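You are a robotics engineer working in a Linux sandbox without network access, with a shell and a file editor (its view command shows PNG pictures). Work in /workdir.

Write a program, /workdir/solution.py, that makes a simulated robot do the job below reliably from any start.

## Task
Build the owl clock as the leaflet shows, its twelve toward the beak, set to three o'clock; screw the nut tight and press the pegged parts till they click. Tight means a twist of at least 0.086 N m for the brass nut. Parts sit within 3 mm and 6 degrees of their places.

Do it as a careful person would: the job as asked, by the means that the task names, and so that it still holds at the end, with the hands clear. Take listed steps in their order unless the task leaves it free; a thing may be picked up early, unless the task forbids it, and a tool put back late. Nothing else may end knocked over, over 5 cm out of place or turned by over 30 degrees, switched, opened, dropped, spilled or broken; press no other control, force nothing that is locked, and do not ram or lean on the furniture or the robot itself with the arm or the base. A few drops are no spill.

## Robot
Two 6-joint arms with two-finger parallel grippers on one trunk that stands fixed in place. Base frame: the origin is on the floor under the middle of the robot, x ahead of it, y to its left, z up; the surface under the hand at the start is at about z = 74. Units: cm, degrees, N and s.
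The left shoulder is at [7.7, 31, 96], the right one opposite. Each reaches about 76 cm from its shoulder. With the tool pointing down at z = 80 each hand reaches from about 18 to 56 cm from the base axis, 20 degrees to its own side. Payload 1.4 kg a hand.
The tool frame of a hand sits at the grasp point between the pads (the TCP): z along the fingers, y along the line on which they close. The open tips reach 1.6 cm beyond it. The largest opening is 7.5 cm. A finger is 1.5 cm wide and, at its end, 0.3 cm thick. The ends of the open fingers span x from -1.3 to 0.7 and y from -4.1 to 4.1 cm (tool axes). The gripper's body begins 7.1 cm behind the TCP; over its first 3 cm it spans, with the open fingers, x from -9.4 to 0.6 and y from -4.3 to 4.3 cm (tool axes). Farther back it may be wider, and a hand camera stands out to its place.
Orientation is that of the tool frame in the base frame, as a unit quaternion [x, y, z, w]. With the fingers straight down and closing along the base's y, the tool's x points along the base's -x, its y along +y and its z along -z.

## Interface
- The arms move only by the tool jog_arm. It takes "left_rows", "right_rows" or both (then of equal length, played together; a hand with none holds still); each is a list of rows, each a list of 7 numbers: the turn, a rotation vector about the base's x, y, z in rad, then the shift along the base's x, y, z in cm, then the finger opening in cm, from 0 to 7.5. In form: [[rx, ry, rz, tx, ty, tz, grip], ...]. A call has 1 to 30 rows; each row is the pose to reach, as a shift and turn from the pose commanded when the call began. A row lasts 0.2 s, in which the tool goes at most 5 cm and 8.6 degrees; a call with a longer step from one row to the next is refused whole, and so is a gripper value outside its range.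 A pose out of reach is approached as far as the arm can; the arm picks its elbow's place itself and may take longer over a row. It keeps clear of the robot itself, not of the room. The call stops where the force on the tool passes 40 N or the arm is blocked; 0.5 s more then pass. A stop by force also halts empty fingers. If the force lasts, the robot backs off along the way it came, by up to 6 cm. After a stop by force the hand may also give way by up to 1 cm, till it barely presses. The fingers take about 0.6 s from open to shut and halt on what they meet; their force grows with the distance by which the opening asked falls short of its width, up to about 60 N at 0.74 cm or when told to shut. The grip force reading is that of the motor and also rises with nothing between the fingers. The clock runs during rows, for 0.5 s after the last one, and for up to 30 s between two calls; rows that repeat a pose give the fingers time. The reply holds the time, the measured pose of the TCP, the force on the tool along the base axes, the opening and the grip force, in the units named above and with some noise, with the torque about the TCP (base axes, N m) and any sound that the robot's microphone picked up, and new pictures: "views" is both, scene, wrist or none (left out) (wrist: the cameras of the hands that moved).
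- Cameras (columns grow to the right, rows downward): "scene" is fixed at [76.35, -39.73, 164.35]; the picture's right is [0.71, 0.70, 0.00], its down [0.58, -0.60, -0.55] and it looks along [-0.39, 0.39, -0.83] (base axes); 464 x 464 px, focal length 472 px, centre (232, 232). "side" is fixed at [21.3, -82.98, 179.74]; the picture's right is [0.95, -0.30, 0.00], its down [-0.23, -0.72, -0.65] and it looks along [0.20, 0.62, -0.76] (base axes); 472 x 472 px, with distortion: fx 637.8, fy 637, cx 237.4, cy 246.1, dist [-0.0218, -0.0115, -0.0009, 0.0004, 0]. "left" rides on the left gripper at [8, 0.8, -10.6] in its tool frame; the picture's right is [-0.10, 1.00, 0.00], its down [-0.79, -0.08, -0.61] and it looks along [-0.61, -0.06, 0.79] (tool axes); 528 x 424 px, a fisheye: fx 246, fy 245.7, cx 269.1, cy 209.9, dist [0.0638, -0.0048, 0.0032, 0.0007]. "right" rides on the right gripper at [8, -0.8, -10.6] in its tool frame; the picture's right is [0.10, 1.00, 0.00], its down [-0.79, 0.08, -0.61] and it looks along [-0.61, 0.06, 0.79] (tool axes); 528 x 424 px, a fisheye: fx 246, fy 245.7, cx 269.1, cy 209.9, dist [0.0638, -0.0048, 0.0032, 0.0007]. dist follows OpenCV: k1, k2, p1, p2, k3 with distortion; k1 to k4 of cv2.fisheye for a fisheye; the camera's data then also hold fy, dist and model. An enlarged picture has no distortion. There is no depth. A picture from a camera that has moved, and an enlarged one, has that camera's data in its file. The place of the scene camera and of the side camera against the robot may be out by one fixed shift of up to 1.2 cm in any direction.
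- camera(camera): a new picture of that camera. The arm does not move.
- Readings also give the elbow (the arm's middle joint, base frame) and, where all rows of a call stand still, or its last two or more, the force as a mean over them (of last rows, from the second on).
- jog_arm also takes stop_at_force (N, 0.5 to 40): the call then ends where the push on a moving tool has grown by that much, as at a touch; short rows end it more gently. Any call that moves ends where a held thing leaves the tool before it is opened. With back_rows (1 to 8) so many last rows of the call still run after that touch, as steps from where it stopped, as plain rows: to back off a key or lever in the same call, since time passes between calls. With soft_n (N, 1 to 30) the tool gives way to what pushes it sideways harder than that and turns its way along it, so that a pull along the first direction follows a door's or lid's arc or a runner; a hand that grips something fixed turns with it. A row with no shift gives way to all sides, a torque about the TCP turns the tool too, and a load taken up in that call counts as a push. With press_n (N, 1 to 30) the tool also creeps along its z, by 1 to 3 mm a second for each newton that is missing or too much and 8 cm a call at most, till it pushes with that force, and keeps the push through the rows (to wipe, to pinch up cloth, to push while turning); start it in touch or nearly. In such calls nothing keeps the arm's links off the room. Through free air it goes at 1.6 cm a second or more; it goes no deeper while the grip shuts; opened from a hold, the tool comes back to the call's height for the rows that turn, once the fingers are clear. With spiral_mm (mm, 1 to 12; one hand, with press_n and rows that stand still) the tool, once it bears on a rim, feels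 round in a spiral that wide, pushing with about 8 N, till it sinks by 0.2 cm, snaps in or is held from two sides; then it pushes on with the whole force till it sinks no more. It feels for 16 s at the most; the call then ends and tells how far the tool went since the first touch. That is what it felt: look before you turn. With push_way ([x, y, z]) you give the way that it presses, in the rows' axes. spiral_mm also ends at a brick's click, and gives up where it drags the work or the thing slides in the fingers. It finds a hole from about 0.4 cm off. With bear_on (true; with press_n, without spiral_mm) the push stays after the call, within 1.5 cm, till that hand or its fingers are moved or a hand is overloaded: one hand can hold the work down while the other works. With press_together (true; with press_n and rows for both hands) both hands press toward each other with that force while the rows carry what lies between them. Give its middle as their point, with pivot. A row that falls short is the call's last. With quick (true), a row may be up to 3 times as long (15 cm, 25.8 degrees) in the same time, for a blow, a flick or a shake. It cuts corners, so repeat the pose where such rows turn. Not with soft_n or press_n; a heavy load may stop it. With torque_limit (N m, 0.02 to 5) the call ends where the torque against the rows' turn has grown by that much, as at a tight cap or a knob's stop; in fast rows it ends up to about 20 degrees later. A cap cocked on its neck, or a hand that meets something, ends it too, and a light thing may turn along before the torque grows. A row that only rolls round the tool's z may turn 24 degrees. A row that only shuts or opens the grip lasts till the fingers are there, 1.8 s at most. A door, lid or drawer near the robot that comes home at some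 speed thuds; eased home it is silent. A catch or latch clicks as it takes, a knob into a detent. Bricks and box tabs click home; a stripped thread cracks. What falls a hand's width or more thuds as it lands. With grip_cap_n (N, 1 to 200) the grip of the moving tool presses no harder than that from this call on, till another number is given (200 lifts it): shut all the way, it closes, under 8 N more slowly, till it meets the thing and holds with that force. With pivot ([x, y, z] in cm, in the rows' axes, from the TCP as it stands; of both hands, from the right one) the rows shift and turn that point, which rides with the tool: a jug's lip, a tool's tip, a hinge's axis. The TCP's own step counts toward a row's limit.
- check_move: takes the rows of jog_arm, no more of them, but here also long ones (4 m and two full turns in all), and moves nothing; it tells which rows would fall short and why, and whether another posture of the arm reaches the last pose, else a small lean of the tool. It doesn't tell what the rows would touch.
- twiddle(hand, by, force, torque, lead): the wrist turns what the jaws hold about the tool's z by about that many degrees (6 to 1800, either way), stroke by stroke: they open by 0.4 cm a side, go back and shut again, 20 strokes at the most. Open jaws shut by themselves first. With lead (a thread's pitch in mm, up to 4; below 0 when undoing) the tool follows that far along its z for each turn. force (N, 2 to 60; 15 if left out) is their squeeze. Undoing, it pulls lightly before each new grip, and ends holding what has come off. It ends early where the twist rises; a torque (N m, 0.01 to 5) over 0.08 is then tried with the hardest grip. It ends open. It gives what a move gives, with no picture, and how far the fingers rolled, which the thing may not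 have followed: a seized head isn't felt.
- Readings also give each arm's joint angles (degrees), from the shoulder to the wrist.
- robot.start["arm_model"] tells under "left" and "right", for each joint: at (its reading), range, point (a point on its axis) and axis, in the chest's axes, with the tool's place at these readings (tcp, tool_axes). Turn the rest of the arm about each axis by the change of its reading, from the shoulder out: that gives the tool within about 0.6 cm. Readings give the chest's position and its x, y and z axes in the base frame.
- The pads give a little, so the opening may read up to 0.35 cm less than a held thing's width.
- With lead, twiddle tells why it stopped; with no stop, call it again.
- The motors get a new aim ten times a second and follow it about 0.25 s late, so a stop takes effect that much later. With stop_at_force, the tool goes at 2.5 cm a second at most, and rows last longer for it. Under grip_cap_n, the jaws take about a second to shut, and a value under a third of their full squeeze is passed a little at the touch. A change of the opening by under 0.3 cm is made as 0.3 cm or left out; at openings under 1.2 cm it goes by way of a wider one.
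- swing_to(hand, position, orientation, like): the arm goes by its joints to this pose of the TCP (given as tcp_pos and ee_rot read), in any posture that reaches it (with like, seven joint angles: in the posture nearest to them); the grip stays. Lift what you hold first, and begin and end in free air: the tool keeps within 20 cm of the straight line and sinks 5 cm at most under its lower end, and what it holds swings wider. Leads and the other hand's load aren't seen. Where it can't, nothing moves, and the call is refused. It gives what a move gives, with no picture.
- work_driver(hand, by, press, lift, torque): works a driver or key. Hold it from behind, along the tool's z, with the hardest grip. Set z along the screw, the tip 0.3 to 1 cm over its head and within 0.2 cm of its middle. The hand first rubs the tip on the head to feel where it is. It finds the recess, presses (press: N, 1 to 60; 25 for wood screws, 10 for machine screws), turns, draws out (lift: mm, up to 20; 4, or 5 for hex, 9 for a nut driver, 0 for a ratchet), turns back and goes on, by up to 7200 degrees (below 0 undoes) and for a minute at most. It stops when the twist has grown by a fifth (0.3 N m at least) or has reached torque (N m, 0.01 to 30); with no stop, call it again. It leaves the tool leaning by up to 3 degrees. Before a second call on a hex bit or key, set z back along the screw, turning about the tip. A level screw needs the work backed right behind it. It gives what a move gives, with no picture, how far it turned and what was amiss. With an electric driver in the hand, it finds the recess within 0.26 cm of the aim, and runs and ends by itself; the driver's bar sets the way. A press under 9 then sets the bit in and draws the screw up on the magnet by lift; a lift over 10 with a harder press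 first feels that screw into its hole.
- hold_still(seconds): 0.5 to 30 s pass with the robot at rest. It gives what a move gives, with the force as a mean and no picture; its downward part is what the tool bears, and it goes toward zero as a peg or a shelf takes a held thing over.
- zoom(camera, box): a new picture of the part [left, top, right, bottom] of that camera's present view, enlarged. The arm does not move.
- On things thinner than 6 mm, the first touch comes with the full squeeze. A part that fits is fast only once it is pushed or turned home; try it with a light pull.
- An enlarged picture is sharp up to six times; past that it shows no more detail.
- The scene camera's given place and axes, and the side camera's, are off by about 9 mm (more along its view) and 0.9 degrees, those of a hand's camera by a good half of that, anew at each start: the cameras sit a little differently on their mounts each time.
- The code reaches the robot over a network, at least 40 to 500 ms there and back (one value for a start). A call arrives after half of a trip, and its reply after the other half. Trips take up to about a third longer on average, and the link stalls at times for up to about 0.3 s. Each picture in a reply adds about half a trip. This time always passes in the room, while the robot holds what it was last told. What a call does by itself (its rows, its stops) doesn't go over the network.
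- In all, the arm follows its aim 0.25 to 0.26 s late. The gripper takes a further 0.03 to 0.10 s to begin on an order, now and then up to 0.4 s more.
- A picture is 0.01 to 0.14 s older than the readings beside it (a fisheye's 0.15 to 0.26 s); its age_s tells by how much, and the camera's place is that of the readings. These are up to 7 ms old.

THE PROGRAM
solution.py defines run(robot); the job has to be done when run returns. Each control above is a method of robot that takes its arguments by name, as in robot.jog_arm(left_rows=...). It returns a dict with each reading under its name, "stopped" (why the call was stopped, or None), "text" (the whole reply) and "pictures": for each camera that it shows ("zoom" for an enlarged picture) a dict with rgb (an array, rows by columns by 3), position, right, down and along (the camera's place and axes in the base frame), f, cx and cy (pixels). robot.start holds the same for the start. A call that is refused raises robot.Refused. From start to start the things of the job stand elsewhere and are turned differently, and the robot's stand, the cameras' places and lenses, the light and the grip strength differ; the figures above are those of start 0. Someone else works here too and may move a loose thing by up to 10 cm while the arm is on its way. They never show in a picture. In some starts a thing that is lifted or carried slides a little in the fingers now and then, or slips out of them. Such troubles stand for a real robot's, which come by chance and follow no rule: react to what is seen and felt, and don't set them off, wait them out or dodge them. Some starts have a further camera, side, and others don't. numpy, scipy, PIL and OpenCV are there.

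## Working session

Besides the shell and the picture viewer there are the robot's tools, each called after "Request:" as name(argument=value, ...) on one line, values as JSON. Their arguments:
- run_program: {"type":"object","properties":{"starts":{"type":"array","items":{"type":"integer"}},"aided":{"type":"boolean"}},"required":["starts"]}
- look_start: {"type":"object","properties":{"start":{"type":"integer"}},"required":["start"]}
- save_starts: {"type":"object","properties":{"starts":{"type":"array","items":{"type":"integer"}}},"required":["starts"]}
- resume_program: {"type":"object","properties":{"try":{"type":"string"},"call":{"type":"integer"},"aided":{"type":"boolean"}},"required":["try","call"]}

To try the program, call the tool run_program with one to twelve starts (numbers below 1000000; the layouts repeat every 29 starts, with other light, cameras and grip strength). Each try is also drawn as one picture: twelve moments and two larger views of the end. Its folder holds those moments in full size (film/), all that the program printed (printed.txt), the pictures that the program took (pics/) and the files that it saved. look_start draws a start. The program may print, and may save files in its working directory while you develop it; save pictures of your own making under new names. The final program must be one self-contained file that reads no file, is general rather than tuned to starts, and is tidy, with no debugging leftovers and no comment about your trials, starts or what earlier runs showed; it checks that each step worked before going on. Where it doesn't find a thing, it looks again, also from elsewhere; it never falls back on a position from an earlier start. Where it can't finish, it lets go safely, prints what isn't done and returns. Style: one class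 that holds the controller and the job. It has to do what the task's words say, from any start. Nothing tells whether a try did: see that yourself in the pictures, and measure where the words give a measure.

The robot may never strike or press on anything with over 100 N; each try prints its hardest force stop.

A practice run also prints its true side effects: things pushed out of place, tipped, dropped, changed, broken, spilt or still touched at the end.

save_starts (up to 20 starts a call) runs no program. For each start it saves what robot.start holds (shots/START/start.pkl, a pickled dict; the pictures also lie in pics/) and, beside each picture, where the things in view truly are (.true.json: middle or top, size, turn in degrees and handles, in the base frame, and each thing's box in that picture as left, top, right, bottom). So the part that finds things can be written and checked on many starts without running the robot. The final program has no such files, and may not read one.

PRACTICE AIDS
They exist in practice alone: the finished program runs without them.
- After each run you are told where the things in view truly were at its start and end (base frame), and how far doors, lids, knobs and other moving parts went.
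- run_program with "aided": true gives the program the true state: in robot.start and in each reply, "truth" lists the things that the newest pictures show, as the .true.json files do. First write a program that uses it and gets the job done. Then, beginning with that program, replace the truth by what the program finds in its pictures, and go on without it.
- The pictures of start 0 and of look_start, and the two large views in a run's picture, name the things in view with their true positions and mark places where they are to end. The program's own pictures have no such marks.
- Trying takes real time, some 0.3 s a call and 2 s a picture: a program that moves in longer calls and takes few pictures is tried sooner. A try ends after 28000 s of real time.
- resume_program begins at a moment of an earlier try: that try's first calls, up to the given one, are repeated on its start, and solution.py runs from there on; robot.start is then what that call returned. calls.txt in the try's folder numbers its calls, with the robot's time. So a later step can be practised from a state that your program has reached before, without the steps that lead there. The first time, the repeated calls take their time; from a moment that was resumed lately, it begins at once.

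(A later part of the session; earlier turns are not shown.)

Request:
run_program(starts=[19,48,4,77], aided=true)

```text
start 19: the program ran to its end; ended at 1566 s after 821 calls; force stops 0; side effects: none; picture: runs/048_start19/film.png
truly, at the start (base frame, cm): owl board middle [52.8, 16.4, 75.4], turned -4.0 degrees; clock face middle [60.4, 49.2, 74.7], turned 72.0 degrees; eye disc middle [72.5, 14.9, 74.4], turned 1.0 degrees; eye disc middle [40.5, -20.2, 74.4], turned -66.0 degrees; clock movement middle [39.8, 38.3, 76.6], turned -93.0 degrees; brass nut middle [46.3, 36.7, 74.4], turned 13.0 degrees; hour hand middle [43.2, 49.4, 74.4], turned -99.0 degrees; minute hand middle [75.1, 46.7, 74.4], turned -15.0 degrees; centre cap middle [46.2, 56.3, 74.5], turned 85.0 degrees; owl wing middle [65.1, -17.4, 74.4], turned 168.0 degrees; owl pupil middle [72.7, -4.9, 74.7], turned 98.0 degrees; owl foot middle [54.6, -15.9, 74.5], turned 29.0 degrees; owl wing middle [62.1, -6.0, 74.4], turned 115.0 degrees; owl pupil middle [39.4, -7.7, 74.7], turned -6.0 degrees; owl foot middle [56.7, -28.8, 74.5], turned 134.0 degrees; owl beak middle [45.0, -5.8, 74.6], turned 116.0 degrees
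truly, at the end (base frame, cm): owl board middle [49.1, 17.5, 75.4], turned -30.0 degrees; clock face middle [47.1, 14.1, 77.5], turned -28.0 degrees; eye disc middle [49.7, 25.8, 75.7], turned -29.0 degrees; eye disc middle [56.0, 22.2, 75.7], turned 9.0 degrees; clock movement middle [47.4, 14.7, 77.8], turned -30.0 degrees; brass nut middle [47.1, 14.1, 77.6], turned 11.0 degrees; hour hand middle [48.3, 13.4, 78.5], turned -30.0 degrees; minute hand middle [48.1, 15.9, 79.4], turned -30.0 degrees; centre cap middle [47.1, 14.1, 80.4], turned 55.0 degrees; owl wing middle [39.4, 18.4, 75.7], turned -30.0 degrees; owl pupil middle [49.7, 25.8, 76.8], turned 8.0 degrees; owl foot middle [39.9, 8.4, 75.7], turned -30.0 degrees; owl wing middle [54.7, 9.6, 75.7], turned -30.0 degrees; owl pupil middle [55.9, 22.2, 76.8], turned -155.0 degrees; owl foot middle [45.8, 5.0, 75.7], turned -30.0 degrees; owl beak middle [51.0, 20.8, 75.8], turned -30.0 degrees
[221] Setback: the foot is not where it was.
[819] The owl clock is built.
[821] END {'wing': [[1.2, 0.0], [1.2, 0.0]], 'foot': [[1.2, 0.0], [1.2, 0.0]], 'beak': [[1.2, 0.0]], 'eye': [[1.2, 1.0], [1.2, 39.0]], 'pupil': [[2.1, 38.0], [2.1, -125.0]], 'movement': [[1.2, 0.0]], 'face': [[2.8, 2.0]], 'nut': [[3.2, 41.0]], 'hour': [[4.1, -90.0]], 'minute': [[5.0, 0.0]], 'cap': [[5.8, 85.0]]}

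start 48: the program ran to its end; ended at 1752 s after 882 calls; force stops 0; side effects: none; picture: runs/048_start48/film.png
truly, at the start (base frame, cm): owl board middle [52.8, 16.4, 75.4], turned -4.0 degrees; clock face middle [60.4, 49.2, 74.7], turned 72.0 degrees; eye disc middle [72.5, 14.9, 74.4], turned 1.0 degrees; eye disc middle [40.5, -20.2, 74.4], turned -66.0 degrees; clock movement middle [39.8, 38.3, 76.6], turned -93.0 degrees; brass nut middle [46.3, 36.7, 74.4], turned 13.0 degrees; hour hand middle [43.2, 49.4, 74.4], turned -99.0 degrees; minute hand middle [75.1, 46.7, 74.4], turned -15.0 degrees; centre cap middle [46.2, 56.3, 74.5], turned 85.0 degrees; owl wing middle [65.1, -17.4, 74.4], turned 168.0 degrees; owl pupil middle [72.7, -4.9, 74.7], turned 98.0 degrees; owl foot middle [54.6, -15.9, 74.5], turned 29.0 degrees; owl wing middle [62.1, -6.0, 74.4], turned 115.0 degrees; owl pupil middle [39.4, -7.7, 74.7], turned -6.0 degrees; owl foot middle [56.7, -28.8, 74.5], turned 134.0 degrees; owl beak middle [45.0, -5.8, 74.6], turned 116.0 degrees
truly, at the end (base frame, cm): owl board middle [48.5, 17.7, 75.4], turned -29.0 degrees; clock face middle [46.7, 14.3, 77.5], turned -27.0 degrees; eye disc middle [49.0, 26.1, 75.7], turned -28.0 degrees; eye disc middle [55.3, 22.6, 75.7], turned -25.0 degrees; clock movement middle [47.0, 14.9, 77.8], turned -29.0 degrees; brass nut middle [46.6, 14.3, 77.6], turned -1.0 degrees; hour hand middle [48.0, 14.5, 78.5], turned 8.0 degrees; minute hand middle [47.6, 16.1, 79.4], turned -29.0 degrees; centre cap middle [46.6, 14.3, 80.4], turned 48.0 degrees; owl wing middle [38.9, 18.4, 75.7], turned -29.0 degrees; owl pupil middle [49.0, 26.1, 76.8], turned 9.0 degrees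; owl foot middle [45.5, 5.2, 75.7], turned -29.0 degrees; owl wing middle [54.3, 9.9, 75.7], turned -29.0 degrees; owl pupil middle [55.3, 22.6, 76.8], turned 26.0 degrees; owl foot middle [39.6, 8.5, 75.7], turned -29.0 degrees; owl beak middle [50.4, 21.1, 75.8], turned -28.0 degrees
[356] Setback: the eye has not gone onto its peg.
[880] The owl clock is built, but the hour is askew.
[882] END {'wing': [[1.2, 0.0], [1.2, 0.0]], 'foot': [[1.2, 0.0], [1.2, 0.0]], 'beak': [[1.2, 1.0]], 'eye': [[1.2, 1.0], [1.2, 4.0]], 'pupil': [[2.1, 38.0], [2.1, 55.0]], 'movement': [[1.2, 0.0]], 'face': [[2.8, 2.0]], 'nut': [[3.2, 28.0]], 'hour': [[4.1, -53.0]], 'minute': [[5.0, 0.0]], 'cap': [[5.8, 77.0]]}

start 4: the program ran to its end; ended at 2864 s after 1457 calls; force stops 0; side effects: none; picture: runs/048_start4/film.png
truly, at the start (base frame, cm): owl board middle [57.4, 9.4, 75.4], turned 1.0 degrees; clock face middle [57.7, 41.2, 74.7], turned -102.0 degrees; eye disc middle [58.2, -37.5, 74.4], turned 53.0 degrees; eye disc middle [41.3, -15.4, 74.4], turned 40.0 degrees; clock movement middle [39.5, 60.3, 76.6], turned -166.0 degrees; brass nut middle [45.3, 37.1, 74.4], turned -137.0 degrees; hour hand middle [39.2, 40.3, 74.4], turned 57.0 degrees; minute hand middle [54.6, 27.4, 74.4], turned -81.0 degrees; centre cap middle [42.2, 23.6, 74.5], turned -87.0 degrees; owl wing middle [67.9, -27.7, 74.4], turned 27.0 degrees; owl pupil middle [61.4, -13.6, 74.7], turned 146.0 degrees; owl foot middle [39.2, -30.9, 74.5], turned 99.0 degrees; owl wing middle [52.5, -12.5, 74.4], turned 107.0 degrees; owl pupil middle [41.7, -25.6, 74.7], turned 70.0 degrees; owl foot middle [55.6, -29.7, 74.5], turned 67.0 degrees; owl beak middle [33.2, -29.8, 74.6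], turned -30.0 degrees
truly, at the end (base frame, cm): owl board middle [53.5, 8.6, 75.4], turned -22.0 degrees; clock face middle [52.0, 5.0, 77.5], turned -24.0 degrees; eye disc middle [53.0, 16.9, 75.7], turned -14.0 degrees; eye disc middle [59.6, 14.2, 75.7], turned 76.0 degrees; clock movement middle [52.3, 5.6, 77.8], turned -23.0 degrees; brass nut middle [52.0, 4.9, 77.6], turned 121.0 degrees; hour hand middle [53.3, 4.5, 78.5], turned -17.0 degrees; minute hand middle [52.6, 6.9, 79.4], turned -17.0 degrees; centre cap middle [52.0, 4.9, 80.4], turned -89.0 degrees; owl wing middle [43.8, 8.1, 75.7], turned -22.0 degrees; owl pupil middle [53.0, 16.9, 76.8], turned 81.0 degrees; owl foot middle [52.0, -4.2, 75.7], turned -22.0 degrees; owl wing middle [60.1, 1.5, 75.7], turned -22.0 degrees; owl pupil middle [59.6, 14.2, 76.8], turned 109.0 degrees; owl foot middle [45.7, -1.6, 75.7], turned -22.0 degrees; owl beak middle [54.9, 12.1, 75.8], turned -22.0 degrees
[168] Setback: the wing has left the fingers.
[333] Setback: the eye is not where it was.
[624] Setback: the movement does not find its peg.
[722] Setback: the movement does not find its peg.
[746] Setback: the movement has left the fingers.
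[1148] Setback: the minute has not gone onto its peg.
[1250] Setback: the minute does not find its peg.
[1315] Setback: the minute has slid in the fingers.
[1455] The owl clock is built.
[1457] END {'wing': [[1.2, 0.0], [1.2, 0.0]], 'foot': [[1.2, 0.0], [1.2, 0.0]], 'beak': [[1.2, 0.0]], 'eye': [[1.2, 8.0], [1.2, 98.0]], 'pupil': [[2.1, 103.0], [2.1, 131.0]], 'movement': [[1.2, -1.0]], 'face': [[2.8, -2.0]], 'nut': [[3.2, 143.0]], 'hour': [[4.1, -85.0]], 'minute': [[5.0, 5.0]], 'cap': [[5.8, -67.0]]}

start 77: the program ran to its end; ended at 1633 s after 804 calls; force stops 0; side effects: none; picture: runs/048_start77/film.png
truly, at the start (base frame, cm): owl board middle [52.8, 16.4, 75.4], turned -4.0 degrees; clock face middle [60.4, 49.2, 74.7], turned 72.0 degrees; eye disc middle [72.5, 14.9, 74.4], turned 1.0 degrees; eye disc middle [40.5, -20.2, 74.4], turned -66.0 degrees; clock movement middle [39.8, 38.3, 76.6], turned -93.0 degrees; brass nut middle [46.3, 36.7, 74.4], turned 13.0 degrees; hour hand middle [43.2, 49.4, 74.4], turned -99.0 degrees; minute hand middle [75.1, 46.7, 74.4], turned -15.0 degrees; centre cap middle [46.2, 56.3, 74.5], turned 85.0 degrees; owl wing middle [65.1, -17.4, 74.4], turned 168.0 degrees; owl pupil middle [72.7, -4.9, 74.7], turned 98.0 degrees; owl foot middle [54.6, -15.9, 74.5], turned 29.0 degrees; owl wing middle [62.1, -6.0, 74.4], turned 115.0 degrees; owl pupil middle [39.4, -7.7, 74.7], turned -6.0 degrees; owl foot middle [56.7, -28.8, 74.5], turned 134.0 degrees; owl beak middle [45.0, -5.8, 74.6], turned 116.0 degrees
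truly, at the end (base frame, cm): owl board middle [48.9, 17.4, 75.4], turned -30.0 degrees; clock face middle [47.0, 13.9, 77.5], turned -28.0 degrees; eye disc middle [49.5, 25.7, 75.7], turned -29.0 degrees; eye disc middle [55.7, 22.2, 75.7], turned 9.0 degrees; clock movement middle [47.3, 14.5, 77.8], turned -29.0 degrees; brass nut middle [46.9, 13.9, 77.6], turned 92.0 degrees; hour hand middle [48.1, 13.3, 78.5], turned -30.0 degrees; minute hand middle [48.0, 15.8, 79.4], turned -30.0 degrees; centre cap middle [46.9, 13.9, 80.4], turned 160.0 degrees; owl wing middle [39.2, 18.2, 75.7], turned -29.0 degrees; owl pupil middle [49.5, 25.7, 76.8], turned 8.0 degrees; owl foot middle [45.7, 4.9, 75.7], turned -30.0 degrees; owl wing middle [54.6, 9.5, 75.7], turned -30.0 degrees; owl pupil middle [55.7, 22.2, 76.8], turned 40.0 degrees; owl foot middle [39.8, 8.3, 75.7], turned -30.0 degrees; owl beak middle [50.8, 20.7, 75.8], turned -30.0 degrees
[210] Setback: the foot is not where it was.
[802] The owl clock is built.
[804] END {'wing': [[1.2, 1.0], [1.2, 0.0]], 'foot': [[1.2, 0.0], [1.2, 0.0]], 'beak': [[1.2, 0.0]], 'eye': [[1.2, 1.0], [1.2, 39.0]], 'pupil': [[2.1, 38.0], [2.1, 70.0]], 'movement': [[1.2, 1.0]], 'face': [[2.8, 2.0]], 'nut': [[3.2, 122.0]], 'hour': [[4.1, -90.0]], 'minute': [[5.0, 0.0]], 'cap': [[5.8, -170.0]]}
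```

```bash
cd /workdir && cat src/h_job.py
```

```text
    # -------------------------------------------------------------- the job

    def bring(self, job):
        """Makes the next move with a part for a step. Returns whether it has come onto its peg."""
        self.seek(job.kind, self.lost_at)
        parts = [part for part in self.named(job.kind) if not part.done]
        parts = [part for part in parts if part.on] or parts
        job.misses += 1
        if parts[-1].kind in STANDING or job.misses % 6 == 0:
            self.upset(job, parts[-1])
            return False
        plan = min((self.plan(job, part) for part in parts), key=lambda plan: plan.cost)
        log('plan', plan.part.kind, plan.arm.hand, plan.grasp.lean / DEG, plan.cost, six(self.place(plan.part))[[0, 1, 5]],
            plan.spot is not None and six(plan.spot)[[0, 1, 5]])
        if not np.isfinite(plan.cost):
            if any(np.isfinite(self.placing_costs(arm, job, plan.part)[0]).any() for arm in self.arms):
                self.drag(job, plan.part)
            else:
                self.shift_board()
            return False
        job.tried.append((plan.arm, plan.grasp))
        self.pick(plan.arm, plan.part, plan.grasp)
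        job.misses = 0
        if plan.spot is not None:
            self.lay_down(plan.arm, plan.spot)
            return False
        self.clicked = False
        try:
            self.thread_on(plan.arm, job, plan.turn)
        except InterruptedError:
            if not self.clicked:
                raise
        job.part = plan.part
        self.drive_home(plan.arm, job)
        if not (self.clicked or self.is_on_peg(plan.arm, job)):
            job.part = None
            raise InterruptedError(f'the {job.kind} has not gone onto its peg')
        if job.kind != 'nut':
            self.let_go(plan.arm, self.board)
            self.rise(plan.arm, 3)
        return True

    def find_on_seat(self, job):
        """Checks a step's part from where the hand is, and if need be from other sides."""
        arm = self.working
        for turn in (None, -40, 40):
            if turn:
                arm.grip = 7.5
                self.go_to_view(arm, self.viewpoint(arm, self.goal_of(job)[:3, 3], 3, 85, turn * DEG))
            seat = self.check_seat(arm, job)
            if seat:
                return seat
        return None

    def true_up(self, job):
        """Takes a part that is still loose on its peg and turns it till it points the right way."""
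        costs = [self.placing_costs(arm, job, job.part)[0] for arm in self.arms]
        index, best = np.unravel_index(np.argmin(costs), np.shape(costs))
        arm = self.arms[index]
        self.take(arm, job.part, GRASPS[job.kind][best])
        for _ in range(4):
            turn = wrap(yaw_of(self.goal_of(job)) - yaw_of(self.place(job.part)))
            log('true up', turn / DEG, rel(self, job.kind))
            if abs(turn) < DEG:
                break
            self.turn_held(arm, turn, 0, .5)
            self.measure_held(arm)
        if job.clicks:
            self.drive_home(arm, job)
        self.relax(arm)
        self.let_go(arm, self.board)
        self.rise(arm, 3)

    def make_fast(self, job):
        """Sees to it that a part on its peg has clicked home, sits low and points the right way.

        One that sits low and does not click under hard presses has gone home unheard, unless it is
        the movement, which may be wedged, or a flat part that has fallen and may be upside down.
        """
        if job.kind == 'face':
            self.named('movement')[0].model = SHAFT_ABOVE_FACE
        if job.kind == 'nut':
            return self.screw_nut(job)
        part, presses = job.part, 2 if job.kind in TOPS else 0
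        for attempt in range(9):
            seat, loose = self.find_on_seat(job), job.clicks and not self.clicked
            if not seat and not (loose and attempt == 0 and job.kind in POINTERS):
                self.lose(part, 'is not on its peg')
            high, suspect = not seat or seat.height > .25, job.kind in FLAT and part.strayed
            if seat and not self.clicked and abs(seat.turn) > min(2 + .8 * attempt, 5.5) * DEG:
                self.true_up(job)
            elif (loose or high) and presses:
                presses -= 1
                self.press_from_above(job)
            elif not self.clicked and (high or suspect or job.kind == 'movement'):
                part.kind, job.part = 'overturned ' * suspect + job.kind, None
                raise InterruptedError(f'the {job.kind} does not go home, and is taken off again')
            else:
                doubts = {'was not heard to click': loose, 'sits high': high, 'is askew': abs(seat.turn) > 6 * DEG}
                self.flaws += [f'the {job.kind} {doubt}' for doubt, true in doubts.items() if true]
                return
        raise RuntimeError(f'the {job.kind} cannot be turned true')

    def tick_off(self, job):
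        """Marks a step as done. A clock hand is from now on taken to be centred on the shaft."""
        part = job.part
        part.done, part.z = True, job.place[2, 3]
        if job.kind in POINTERS:
            seat = flat(*self.goal_of(job)[:3, 3], yaw_of(self.place(part)))
            self.put(part, seat, self.named('movement')[0], .008)
            self.spread[part.slots[2:4], part.slots[2:4]] += [(2 * DEG) ** 2, .04 ** 2]

    def install(self, job):
        """Does one step of the leaflet, and goes on after setbacks."""
        for _ in range(30):
            with going_on():
                self.empty_hand()
                if job.part or self.bring(job):
                    self.make_fast(job)
                    return self.tick_off(job)
        raise RuntimeError(f'the {job.kind} cannot be put in its place')

    def prepare_board(self):
        for _ in range(4):
            with going_on():
                return self.shift_board()

    def withdraw(self):
        """Lets go of what is held, and takes the hand away from the work."""
        for _ in range(3):
            with contextlib.suppress(*TROUBLES, self.robot.Refused):
                self.empty_hand()
                return self.park(self.working)

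    def build(self):
        try:
            self.survey()
            self.prepare_board()
            for job in self.steps:
                self.install(job)
            print(', but '.join(['The owl clock is built', *self.flaws]) + '.')
        except (*TROUBLES, self.robot.Refused) as reason:
            left = [job.kind for job in self.steps if not (job.part and job.part.done)]
            print(f'Giving up: {reason}. Not done: {", ".join(left)}.')
        self.withdraw()


def run(robot):
    OwlClockBuilder(robot).build()
```

```bash
cd /workdir; grep -n "hour" runs/048_start48/log.txt | tail -60 | cut -c1-260
```

```text
11:[41] blob [55.77  2.59] 2.9 False hour 0.2 True [74.  75.2] [ 54.16   1.88  73.96  -0.01  -0.2  -60.7 ]
15:[72] blob [42.38 49.95] 5.5 False hour 1.0 True [74.] [ 42.82  50.88  73.93  -0.18   0.1  171.02]
21:[79] SURVEY board:0.7/1 eye:0.9/0 pupil:0.9/0 beak:0.8/-0 foot:0.8/0 foot:0.9/0 wing:0.8/-0 wing:0.8/0 pupil:0.7/0 movement:0.7/-0 hour:0.6/-0 nut:0.7/0 cap:0.7/0 face:0.5/1 minute:0.4/0 eye:0.5/0
257:[759] plan hour left 8.0 0.59 [ 42.82  50.89 171.06] False
261:[777] dip hour 0 0 [-0.04  0.03] 0 0.56
266:[786] seat hour 0.37 [-0.   -0.01  0.09  0.18 -0.14 19.49] 0.05 [([0.01, 0.08, 4.1, -53.0], 0)]
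267:[789] seat hour 0.69 [-0.02  0.01  0.07  0.08  0.08 36.86] 0.05 [([0.01, 0.08, 4.1, -53.0], 0)]
268:[789] DONE 12 hour [([0.01, 0.08, 4.1, -53.0], 0)]
301:[880] PRINT The owl clock is built, but the hour is askew.
302:[882] PRINT END {'wing': [[1.2, 0.0], [1.2, 0.0]], 'foot': [[1.2, 0.0], [1.2, 0.0]], 'beak': [[1.2, 1.0]], 'eye': [[1.2, 1.0], [1.2, 4.0]], 'pupil': [[2.1, 38.0], [2.1, 55.0]], 'movement': [[1.2, 0.0]], 'face': [[2.8, 2.0]], 'nut': [[3.2, 28.0]], 'hour': [
```

```bash
cd /workdir && cat src/g_handling.py
```

```text
    # -------------------------------------------------------------- taking and laying down

    def lose(self, part, reason):
        if part is not self.board:
            self.forget(part)
        raise InterruptedError(f'the {part.kind} {reason}')

    def is_pegged(self, part):
        return any(part is job.part for job in self.steps)

    def reach_for(self, arm, part, tool, height):
        """Brings the tool down from a height to a pose that is given in a part's frame, correcting by sight."""
        planned, pegged = self.place(part), self.is_pegged(part)
        self.travel(arm, raised(planned @ tool, 5))
        if part.on or part is self.board:
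            self.look_at_board(arm)
        if not (pegged or self.look_at(arm, part, 1.8)):
            self.lose(part, 'is not where it was')
        change = step_between(planned, self.place(part))
        if np.linalg.norm(change[:2]) > 1.2 or abs(change[5]) > 12 * DEG:
            raise InterruptedError(f'the {part.kind} lies a little elsewhere')
        self.approach(arm, self.place(part) @ tool, height)
        if not (self.look_at(arm, part) or pegged or self.look_at(arm, part, 1.)):
            self.lose(part, 'has gone from under the hand')
        self.come_down(arm, self.place(part) @ tool, height)

    def hold(self, arm, part):
        part.taken = part.in_hand = inverse(self.tool(arm)) @ self.place(part)
        part.width, part.slid, arm.holds = arm.gap, False, part

    def take(self, arm, part, grasp):
        """Shuts the fingers on a part with a grasp."""
        arm.grip = opening = self.opening(part, grasp)
        self.reach_for(arm, part, grasp.tool, grasp.high - grasp.low + .6)
        log('gripping at', six(inverse(self.place(part) @ grasp.tool) @ self.tool(arm)))
        self.set_grip(arm, 0, grip_cap_n=FIRM_GRIP if part.kind == 'movement' else CARRY_GRIP)
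        self.loosen(part, .3)
        self.look_at(arm, part, 0 if self.is_pegged(part) else .6)
        aside = step_between(self.tool(arm), self.place(part) @ grasp.tool)[0]
        log('gap', arm.gap, grasp.width, aside)
        if not -.5 < arm.gap - grasp.width < .3 or abs(aside) > .65:
            self.set_grip(arm, opening)
            raise InterruptedError(f'the fingers have missed the {part.kind}')
        self.hold(arm, part)

    def look_at_held(self, arm, picture=None):
        if not self.measure_held(arm, picture):
            raise InterruptedError(f'the {arm.holds.kind} has slid in the fingers')

    def pick(self, arm, part, grasp):
        self.take(arm, part, grasp)
        self.rise(arm, 1.8)
        self.look_at_held(arm)
        log('lifted', six(grasp.tool @ part.taken), six(grasp.tool @ part.in_hand), SCORES[-1:])

    def let_go(self, arm, on=None, spare=1.):
        part = arm.holds
        place = self.place(part)
        arm.holds = None
        self.put(part, place, on, .3)
        self.set_grip(arm, arm.gap + spare)

    def lay_down(self, arm, spot):
        """Lays the held part down at a spot. One that was turned, or doesn't show there, has to be found anew."""
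        part, bad_spots = arm.holds, self.bad_spots
        self.bad_spots = np.vstack([bad_spots, spot[:2, 3]])
        self.travel(arm, raised(spot @ inverse(part.in_hand), 2.5))
        self.measure_held(arm)
        self.approach(arm, spot @ inverse(part.in_hand), .8)
        self.dip(arm, (self.place(part) - spot)[2, 3] + .2)
        self.let_go(arm)
        part.z, self.bad_spots = TABLE, bad_spots
        self.rise(arm, 3)
        if spot[2, 2] < .9 or not self.look_at(arm, part, 1.2):
            self.forget(part)
        if spot[2, 2] < .9 and own_kind(part.kind) in FLAT:
            self.sweep(self.plan_sweep(apply(spot, corners_of(part.model)), [bearing((0, 0), spot[:2, 2])], 2.))

    def put_aside(self, arm):
        """Lays the held part on the nearest free spot that the hand reaches, to be examined anew."""
        part = arm.holds
        grasp = Record(tool=inverse(part.in_hand), width=part.width)
        spots = self.free_spots(part, np.arange(0, 360, 20) * DEG)
        costs = self.grasp_costs(arm, [grasp], raised(spots, .2), self.surroundings(part), 1.1)[:, 0]
        costs += np.linalg.norm((spots - self.place(part))[:, :2, 3], axis=1) / 15
        self.lay_down(arm, spots[costs.argmin()])
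        self.forget(part)

    def drag(self, job, part):
        """Slides a part that no grasp reaches along with the fingertips."""
        plan = self.plan_drag(job, part)
        job.drags.append(plan.way if plan else 0.)
        if plan is None:
            self.lose(part, 'is hard to get at')
        arm, touch, z = plan.arm, plan.touch, self.place(part)[2, 3]
        arm.grip = touch.width
        self.reach_for(arm, part, touch.tool, 1.6)
        self.push(arm, 4)
        path = self.line(arm, self.tool(arm), plan.spot @ touch.tool)
        self.glide(arm, [q + self.strain(arm, 4, q) for q in path], speed=1.)
        log('dragged', arm.hand, touch.cost, six(self.place(part)), six(self.tool(arm) @ inverse(touch.tool)), force(self, arm))
        moved = self.tool(arm) @ inverse(touch.tool)
        self.put(part, flat(*moved[:2, 3], z, yaw_of(moved)), part.on)
        self.relax(arm)
        self.rise(arm, 4)
        if not self.look_at(arm, part, 1.8):
            self.lose(part, 'has not kept up with the fingertips')

    def sweep(self, plan):
        """Draws the fingertips level through the place where a thing stands, to push it over or along."""
        if not np.isfinite(plan.cost):
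            return
        arm, arm.grip = plan.arm, 0.
        self.travel(arm, raised(plan.start, 5), 83)
        self.approach(arm, plan.start, 1.5)
        self.come_down(arm, plan.start, 1.5, .4)
        self.shift(arm, plan.end, speed=.8)
        log('swept', arm.hand, plan.way / DEG, plan.cost, six(plan.start), six(inverse(plan.end) @ self.tool(arm)))
        self.rise(arm, 4)

    def upset(self, job, part):
        """Gives a push to a part that stands on edge, or that may do so or lean on something."""
        def plan():
            return self.plan_sweep(apply(self.place(part), corners_of(part.model)), ways, height, part)

        ways = [way for way in np.arange(0, 360, 30) * DEG if not job.drags or abs(np.sin(way - job.drags[-1])) > .7]
        height = (1.4, .5)[len(job.drags) % 2]
        if part.kind in STANDING:
            ways, height = yaw_of(self.place(part)) + np.array([0, np.pi]), 1.9
        first = plan()
        job.drags.append(first.way)
        if np.isfinite(first.cost):
            self.go_to_view(first.arm, raised(first.start, 5))
            self.look_at(first.arm, part, 1.2)
            self.sweep(plan())
        self.forget(part)

    def shift_board(self):
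        """Where pegs lie out of reach, takes the board by its frame and slides it a little."""
        plan = self.plan_board_shift()
        if plan is None:
            return
        arm, tool = plan.arm, plan.grasp.tool
        self.take(arm, self.board, plan.grasp)
        try:
            self.shift(arm, plan.spot @ tool, 1.)
            lag = step_between(self.place(self.board), plan.spot)
            self.shift(arm, nudge(plan.spot, lag * [1, 1, 0, 0, 0, 1]) @ tool, 1.)
            log('board shifted', lag / UNITS, step_between(self.place(self.board), plan.spot) / UNITS)
            self.relax(arm)
        finally:
            self.let_go(arm)
            self.board.z = TABLE
        self.seek_board(arm)

    def empty_hand(self):
        """After a setback, gets rid of what the working hand holds, or takes note that it is gone."""
        arm = self.working
        part = arm.holds
        if part is None:
            return
        if self.is_pegged(part):
            self.let_go(arm, self.board)
            self.rise(arm, 3)
        elif arm.gap < part.width - .35:
            self.forget(part)
            arm.holds = None
        else:
            self.put_aside(arm)

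    # -------------------------------------------------------------- fitting a part

    def shaft_marks(self):
        """The things that show where the shaft is: the movement, and the hands that sit on it."""
        return [thing for kind in ('movement', *POINTERS) for thing in self.named(kind) if thing.done]

    def look_at_work(self, arm, job):
        """Measures the board, the held part and, if it is to go on the shaft, what shows of that."""
        part, before = arm.holds, self.goal_of(job)
        if not self.look_at_board(arm):
            self.rise(arm, 3)
            self.seek_board(arm)
            return False
        goal = self.goal_of(job)
        picture = self.snap(arm, np.vstack([self.bounds(part, 1), apply(goal, stack(circle(2.5), 0))]))
        self.look_at_held(arm, picture)
        for thing in self.shaft_marks() if job.top > 6 else [self.board]:
            self.measure(arm, picture, thing)
            note('mark', thing.kind, SCORES[-1], FITS[0].step / UNITS, self.state[thing.slots], (self.goal_of(job) - goal)[:3, 3])
        tips = apply(inverse(part.in_hand), self.hand_points(arm, arm.gap))[:, 2].min()
        if tips < -.15 or part.slid and job.kind in POINTERS + ('cap',):
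            raise InterruptedError(f'the {job.kind} has slid in the fingers')
        note('look', SCORES[-3:], six(inverse(part.taken) @ part.in_hand))
        return np.linalg.norm((goal - before)[:2, 3]) < 1

    def mouth(self, job, turn):
        """The part's pose where it just meets its peg or shaft."""
        return raised(self.goal_of(job) @ flat(yaw=turn), job.top - job.place[2, 3])

    def depth(self, arm, job):
        """How far the held part has passed the top of its peg or shaft."""
        return (self.mouth(job, 0) - self.place(arm.holds))[2, 3]

    def tool_for(self, arm, place):
        """The tool's pose with the held part at a place, tilted a little if the arm would be too stretched."""
        outward = flat(*place[:3, 3], bearing(arm.shoulder, place[:3, 3]))
        tools = outward @ spin(1, np.linspace(0, -3, 13) * DEG) @ inverse(outward) @ place @ inverse(arm.holds.in_hand)
        return next((tool for tool in tools if self.solve(arm, tool)[1] > 1.2), tools[-1])

    def come_over_peg(self, arm, job, turn):
        """Carries the held part to 2 cm above its peg."""
        for _ in range(4):
            tool = self.tool_for(arm, self.mouth(job, turn))
            if min(self.room(arm, raised(tool, height)) for height in (job.place[2, 3] - job.top, 2)) < -.04:
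                break
            self.travel(arm, raised(tool, 2))
            if self.look_at_work(arm, job):
                return
        raise InterruptedError(f'the {job.kind} cannot be put in as it is held')

    def thread_on(self, arm, job, turn):
        """Lowers the held part over its peg or shaft. Each miss tells where the peg is not."""
        def catches(offsets):
            distances = np.linalg.norm(OFFSETS - offsets[..., None, :], axis=-1)
            return 1 / (1 + (distances / job.slack) ** 6)

        self.come_over_peg(arm, job, turn)
        along = flat(yaw=self.heading(self.tool(arm)))[:2, :2]
        belief = (1 + (((OFFSETS @ along + [.02, 0]) / [.09, .06]) ** 2).sum(1) / 4) ** -3
        for _ in range(12):
            chances = catches(OFFSETS) @ belief
            for count in range(12):
                aim = flat(*OFFSETS[chances.argmax()]) @ self.mouth(job, turn)
                self.approach(arm, self.tool_for(arm, aim), HOVER)
                if count == 0 and not self.look_at_work(arm, job):
                    self.come_over_peg(arm, job, turn)
                    continue
                landing = self.landing(arm, self.mouth(job, turn), arm.holds.in_hand)
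                if catches(landing) @ belief > chances.max() * (.85 - .05 * count):
                    break
            else:
                raise InterruptedError('the hand does not settle over the peg')
            self.dip(arm, .7 - self.depth(arm, job))
            for newtons, least in ((4, -1), (9, .13)):
                if least < self.depth(arm, job) < job.sunk + .08 and not self.clicked:
                    self.push(arm, newtons)
            log('dip', job.kind, _, count, landing @ along, 0, self.depth(arm, job))
            if self.depth(arm, job) > job.sunk or self.clicked:
                return
            if self.depth(arm, job) > .13:
                self.shift(arm, raised(self.tool(arm), 1), speed=.5)
            belief = belief * (1 - .85 * catches(landing))
        raise InterruptedError(f'the {job.kind} does not find its peg')

    def slide_down(self, arm, job):
        """Slides a part down its peg till it is near its seat. Where the shaft catches it, it is jiggled."""
        def way_left():
            return (self.goal_of(job) - self.place(arm.holds))[:3, 3]

        for attempt, aside in enumerate(JIGGLE if job.top > 6 else JIGGLE[:2]):
            if self.clicked or -way_left()[2] < job.stop:
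                break
            if attempt and job.top > 6:
                self.shift(arm, raised(self.tool(arm), .3), speed=.3)
            beyond = min(.5, .3 * attempt + (-.05 if job.kind == 'face' else .3))
            self.shift(arm, pose(way_left() + aside - [0, 0, beyond]) @ self.tool(arm), speed=.4)
            log('slid', way_left())
        return -way_left()[2] < job.stop

    def drive_home(self, arm, job):
        """Slides the held part down its peg and presses it till it clicks, unless it is caught on the shaft."""
        if (self.slide_down(arm, job) or job.top < 6) and job.clicks and not self.clicked:
            self.set_grip(arm, 0, grip_cap_n=FIRM_GRIP)
            self.press_home(arm, (5, 9, 13, 17, 21, 25)[:4 if job.kind in POINTERS else 6])

    def is_on_peg(self, arm, job):
        """Whether a part that has not clicked, and may have slid in the fingers, sits well down on its peg."""
        self.measure_held(arm)
        self.look_at_board(arm)
        aside = np.linalg.norm((self.place(arm.holds) - self.goal_of(job))[:2, 3])
        least = job.sunk if job.clicks else job.top - job.place[2, 3] - job.stop - .45
        log('on peg?', job.kind, SCORES[-1], aside, self.depth(arm, job), least)
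        return aside < .7 and self.depth(arm, job) > least

    def press_home(self, arm, forces):
        """Presses harder and harder till it clicks."""
        for newtons in forces:
            if self.clicked:
                break
            self.push(arm, newtons)
            log('push', newtons, force(self, arm), self.tool(arm)[2, 3])
            if self.cut_short:
                break
        self.relax(arm)

    def press_from_above(self, job):
        """Presses a part that sits on its peg with the fingertips.

        They come down on an arc that leads toward the shoulder, so they straddle the shaft across that way.
        """
        part, (top, gap) = job.part, TOPS[job.kind]
        here, touches = self.place(part), touch_table(0, 0, top, gap)
        on_shaft = job.kind in POINTERS + ('movement',)
        maps = [self.relief(part, margin) for margin in (.1, .4)] if job.top < 6 else []
        costs = [self.grasp_costs(arm, touches, here[None], maps, 0)[0]
                 + [(touch.lean / DEG / 12) ** 2
                    + 6 * on_shaft * abs(np.sin(yaw_of(here) + touch.heading - bearing(arm.shoulder, here[:3, 3])))
                    for touch in touches] for arm in self.arms]
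        index, best = np.unravel_index(np.argmin(costs), np.shape(costs))
        arm, tool = self.arms[index], touches[best].tool
        height = max(.6, (SHAFT_TOP if on_shaft else job.top) + .4 - part.z - top)
        arm.grip = gap
        self.travel(arm, raised(here @ tool, height + 2.4))
        if not self.look_at_board(arm):
            self.seek_board(arm)
            self.travel(arm, raised(self.place(part) @ tool, height + 2.4))
        self.approach(arm, self.place(part) @ tool, height)
        self.come_down(arm, self.place(part) @ tool, height, .1)
        self.press_home(arm, (6, 12, 17, 22, 26, 30, 34) if job.clicks else (4, 8))
        self.rise(arm, height + 2.4)

    def check_seat(self, arm, job):
        """Looks at a part on its peg. Returns how high above its seat it sits and how far it is turned."""
        part = job.part
        if not self.look_at_board(arm):
            self.seek_board(arm)
        picture = self.snap(arm, self.bounds(part, 1.5))
        if job.top > 6:
            self.measure(arm, picture, self.named('movement')[0])
        goal = self.goal_of(job)
        seat = flat(*goal[:2, 3], self.place(part)[2, 3], yaw_of(self.place(part)))
        spread = np.diag([.035, .035, .3, .01, .01, 1e-3 if part.kind in ROUND else .1]) ** 2
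        guess, screens = inverse(self.camera(arm)) @ seat, self.screens(arm, part)
        turns = [0.] if part.kind in ROUND else np.arange(-8, 9) * 4 * DEG
        model = [body for body in part.model if body.lines != 'hole' or part.kind == 'nut']
        starts = (guess, inverse(self.camera(arm)) @ flat(*goal[:3, 3], yaw_of(seat)),
                  search_plane(picture, model, guess, .5, turns, screens))
        fit = max((fit_edges(picture, model, guess, spread, screens, start, FAR) for start in starts),
                  key=lambda fit: fit.score)
        log('seat', job.kind, fit.score, fit.step / UNITS, part.z - job.place[2, 3], rel(self, job.kind))
        telling = fit.good[fit.edges.body == TWELVE_MARK].sum() if part.kind == 'face' else fit.count
        if fit.score < .5 or telling < 14 or np.linalg.norm(fit.step[:2]) > .25:
            return None
        found = nudge(seat, fit.step)
        self.put(part, flat(*found[:3, 3], yaw_of(found)), self.board, .05)
        turn = 0. if part.kind in ROUND else wrap(yaw_of(found) - yaw_of(goal))
        return Record(height=(found - goal)[2, 3], turn=turn)

    # -------------------------------------------------------------- the nut

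    @staticmethod
    def heading(tool):
        return np.arctan2(-tool[0, 1], tool[1, 1])

    def plan_strokes(self, place):
        """The arm, the lean and the two headings between which the nut can be turned farthest."""
        plans = []
        for arm, lean in itertools.product(self.arms, LEANS[LEANS >= 0]):
            outward = bearing(arm.shoulder, place[:3, 3])
            headings = outward + np.arange(110, -111, -5) * DEG
            tool = tool_on_part(Record(x=0, y=0, heading=0, low=NUT_HOLD, high=.7), lean)
            tools = pose(place[:3, 3]) @ spin(2, headings) @ tool
            free = np.minimum(self.room(arm, tools), self.room(arm, raised(tools, 2.5))) > .2
            runs = [[heading for _, heading in run]
                    for fits, run in itertools.groupby(zip(free, headings), lambda pair: pair[0]) if fits]
            longest = max(runs, key=len, default=[outward])
            plans.append(Record(arm=arm, lean=lean, tool=tool, outward=outward, start=longest[0], end=longest[-1]))
        return max(plans, key=lambda plan: plan.start - plan.end - 3 * plan.lean)

    def turn_to(self, strokes, heading):
        """The angle by which the hand has to turn to a heading within the strokes' range."""
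        return heading - strokes.outward - wrap(self.heading(self.tool(strokes.arm)) - strokes.outward)

    def swing_round(self, arm, tool, centre, angle):
        """The joints' path that turns a tool pose by an angle about the vertical through a centre."""
        return [self.joints_for(arm, pose(centre) @ flat(yaw=turn) @ pose(-centre) @ tool)
                for turn in np.linspace(0, angle, int(abs(angle) / (6 * DEG)) + 2)]

    def turn_held(self, arm, angle, force, speed):
        """Turns the held part about its own axis while pressing it down. Returns how far it went."""
        before = self.tool(arm)
        path = self.swing_round(arm, before, self.place(arm.holds)[:3, 3], angle)
        self.glide(arm, [q + self.strain(arm, force, q) for q in path], speed)
        return wrap(self.heading(self.tool(arm)) - self.heading(before) - angle / 2) + angle / 2

    def retake_nut(self, job, strokes, heading, grip):
        """Turns the open hand to a heading above the nut, looks at it and takes it anew."""
        def goal():
            return flat(*self.goal_of(job)[:2, 3], self.place(nut)[2, 3], heading) @ strokes.tool

        arm, nut = strokes.arm, job.part
        above, arm.grip = raised(self.tool(arm), 1.8), 4.4
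        if np.linalg.norm((goal() - above)[:2, 3]) > 2:
            self.travel(arm, raised(goal(), 3))
        else:
            self.glide(arm, self.swing_round(arm, above, self.place(nut)[:3, 3], self.turn_to(strokes, heading)))
        self.approach(arm, goal(), 1.2)
        expected = nut.z
        if not self.check_seat(arm, job):
            if not self.find_on_seat(job):
                self.lose(nut, 'is not on the shaft')
            raise InterruptedError('the nut did not show from the hand')
        nut.z = max(job.place[2, 3], expected + .4 * (nut.z - expected))
        if np.linalg.norm(self.landing(arm, goal())) > 1.:
            raise InterruptedError('the nut is no longer under the hand')
        self.come_down(arm, goal(), 1.2, deep=nut.z + NUT_HOLD - job.place[2, 3] - .13)
        log('retake', nut.z, six(inverse(goal()) @ self.tool(arm)), rel(self, 'face'))
        self.set_grip(arm, 0, grip_cap_n=grip)
        self.put(nut, flat(*self.goal_of(job)[:2, 3], self.place(nut)[2, 3]), self.board, .05)
        self.hold(arm, nut)

    def stroke(self, job, strokes):
        """Turns the nut through one stroke, near its seat in short turns. Returns whether it is tight.

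        The twist that is read includes the joints' friction, so it is set against that of earlier turns.
        """
        arm, nut, seat = strokes.arm, job.part, job.place[2, 3]
        height, firm, twist = min(self.place(nut)[2, 3] - TABLE - seat, NUT_RUN), 0, 0.
        for _ in range(30):
            left = self.turn_to(strokes, strokes.end)
            if firm == 2 or left > -5 * DEG:
                break
            if .5 < twist / NUT_TWIST < 1 and height < .1:
                self.set_grip(arm, 0, grip_cap_n=FIRM_GRIP)
            far = (height - .09) / NUT_PITCH * 2 * np.pi
            angle = max(left, -5 * DEG if twist > NUT_TWIST / 2 else min(-far, -15 * DEG))
            turned = self.turn_held(arm, angle, force=3 if height > .45 else 1, speed=3 if far > 1 else 1)
            height += turned / (2 * np.pi) * NUT_PITCH
            self.twists.append(self.reply[arm.hand + '_ft_torque'][2])
            twist = (self.twists[-1] - np.percentile(self.twists, 40)) * (height < .17)
            firm = firm + 1 if twist > NUT_TWIST else 0
            log('turned', round(height, 3), angle / DEG, self.twists[-1], firm, rel(self, 'nut'))
        self.relax(arm)
        self.let_go(arm, self.board, 2.)
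        nut.z = seat + max(0, height)
        return firm == 2

    def slacken_nut(self, job, strokes):
        self.retake_nut(job, strokes, strokes.end, FIRM_GRIP)
        self.turn_held(strokes.arm, min(110 * DEG, strokes.start - strokes.end), 0, 1)
        self.relax(strokes.arm)
        self.let_go(strokes.arm, self.board, 2.)
        self.rise(strokes.arm, 3)

    def screw_nut(self, job):
        """Screws the nut down stroke by stroke, and sees to it that the face under it stays true.

        The fingers slip on the nut before the thread takes harm.
        """
        strokes = self.plan_strokes(self.goal_of(job))
        face = next(other for other in self.steps if other.kind == 'face')
        arm, grip, seat = strokes.arm, NUT_GRIP, job.place[2, 3]
        for _ in range(int(20 * np.pi / (strokes.start - strokes.end + .1)) + 8):
            if arm.holds is None:
                self.retake_nut(job, strokes, strokes.start, grip)
            tight = self.stroke(job, strokes)
            if job.part.z <= seat:
                grip = min(grip + 5, FIRM_GRIP)
            if job.part.z > seat + .15:
                continue
            self.rise(arm, 3)
            found = self.find_on_seat(face)
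            if found and abs(found.turn) > (4.5 if tight else 2.5) * DEG:
                if tight:
                    self.slacken_nut(job, strokes)
                self.true_up(face)
            elif tight:
                return
        raise RuntimeError('the nut does not get tight')
```

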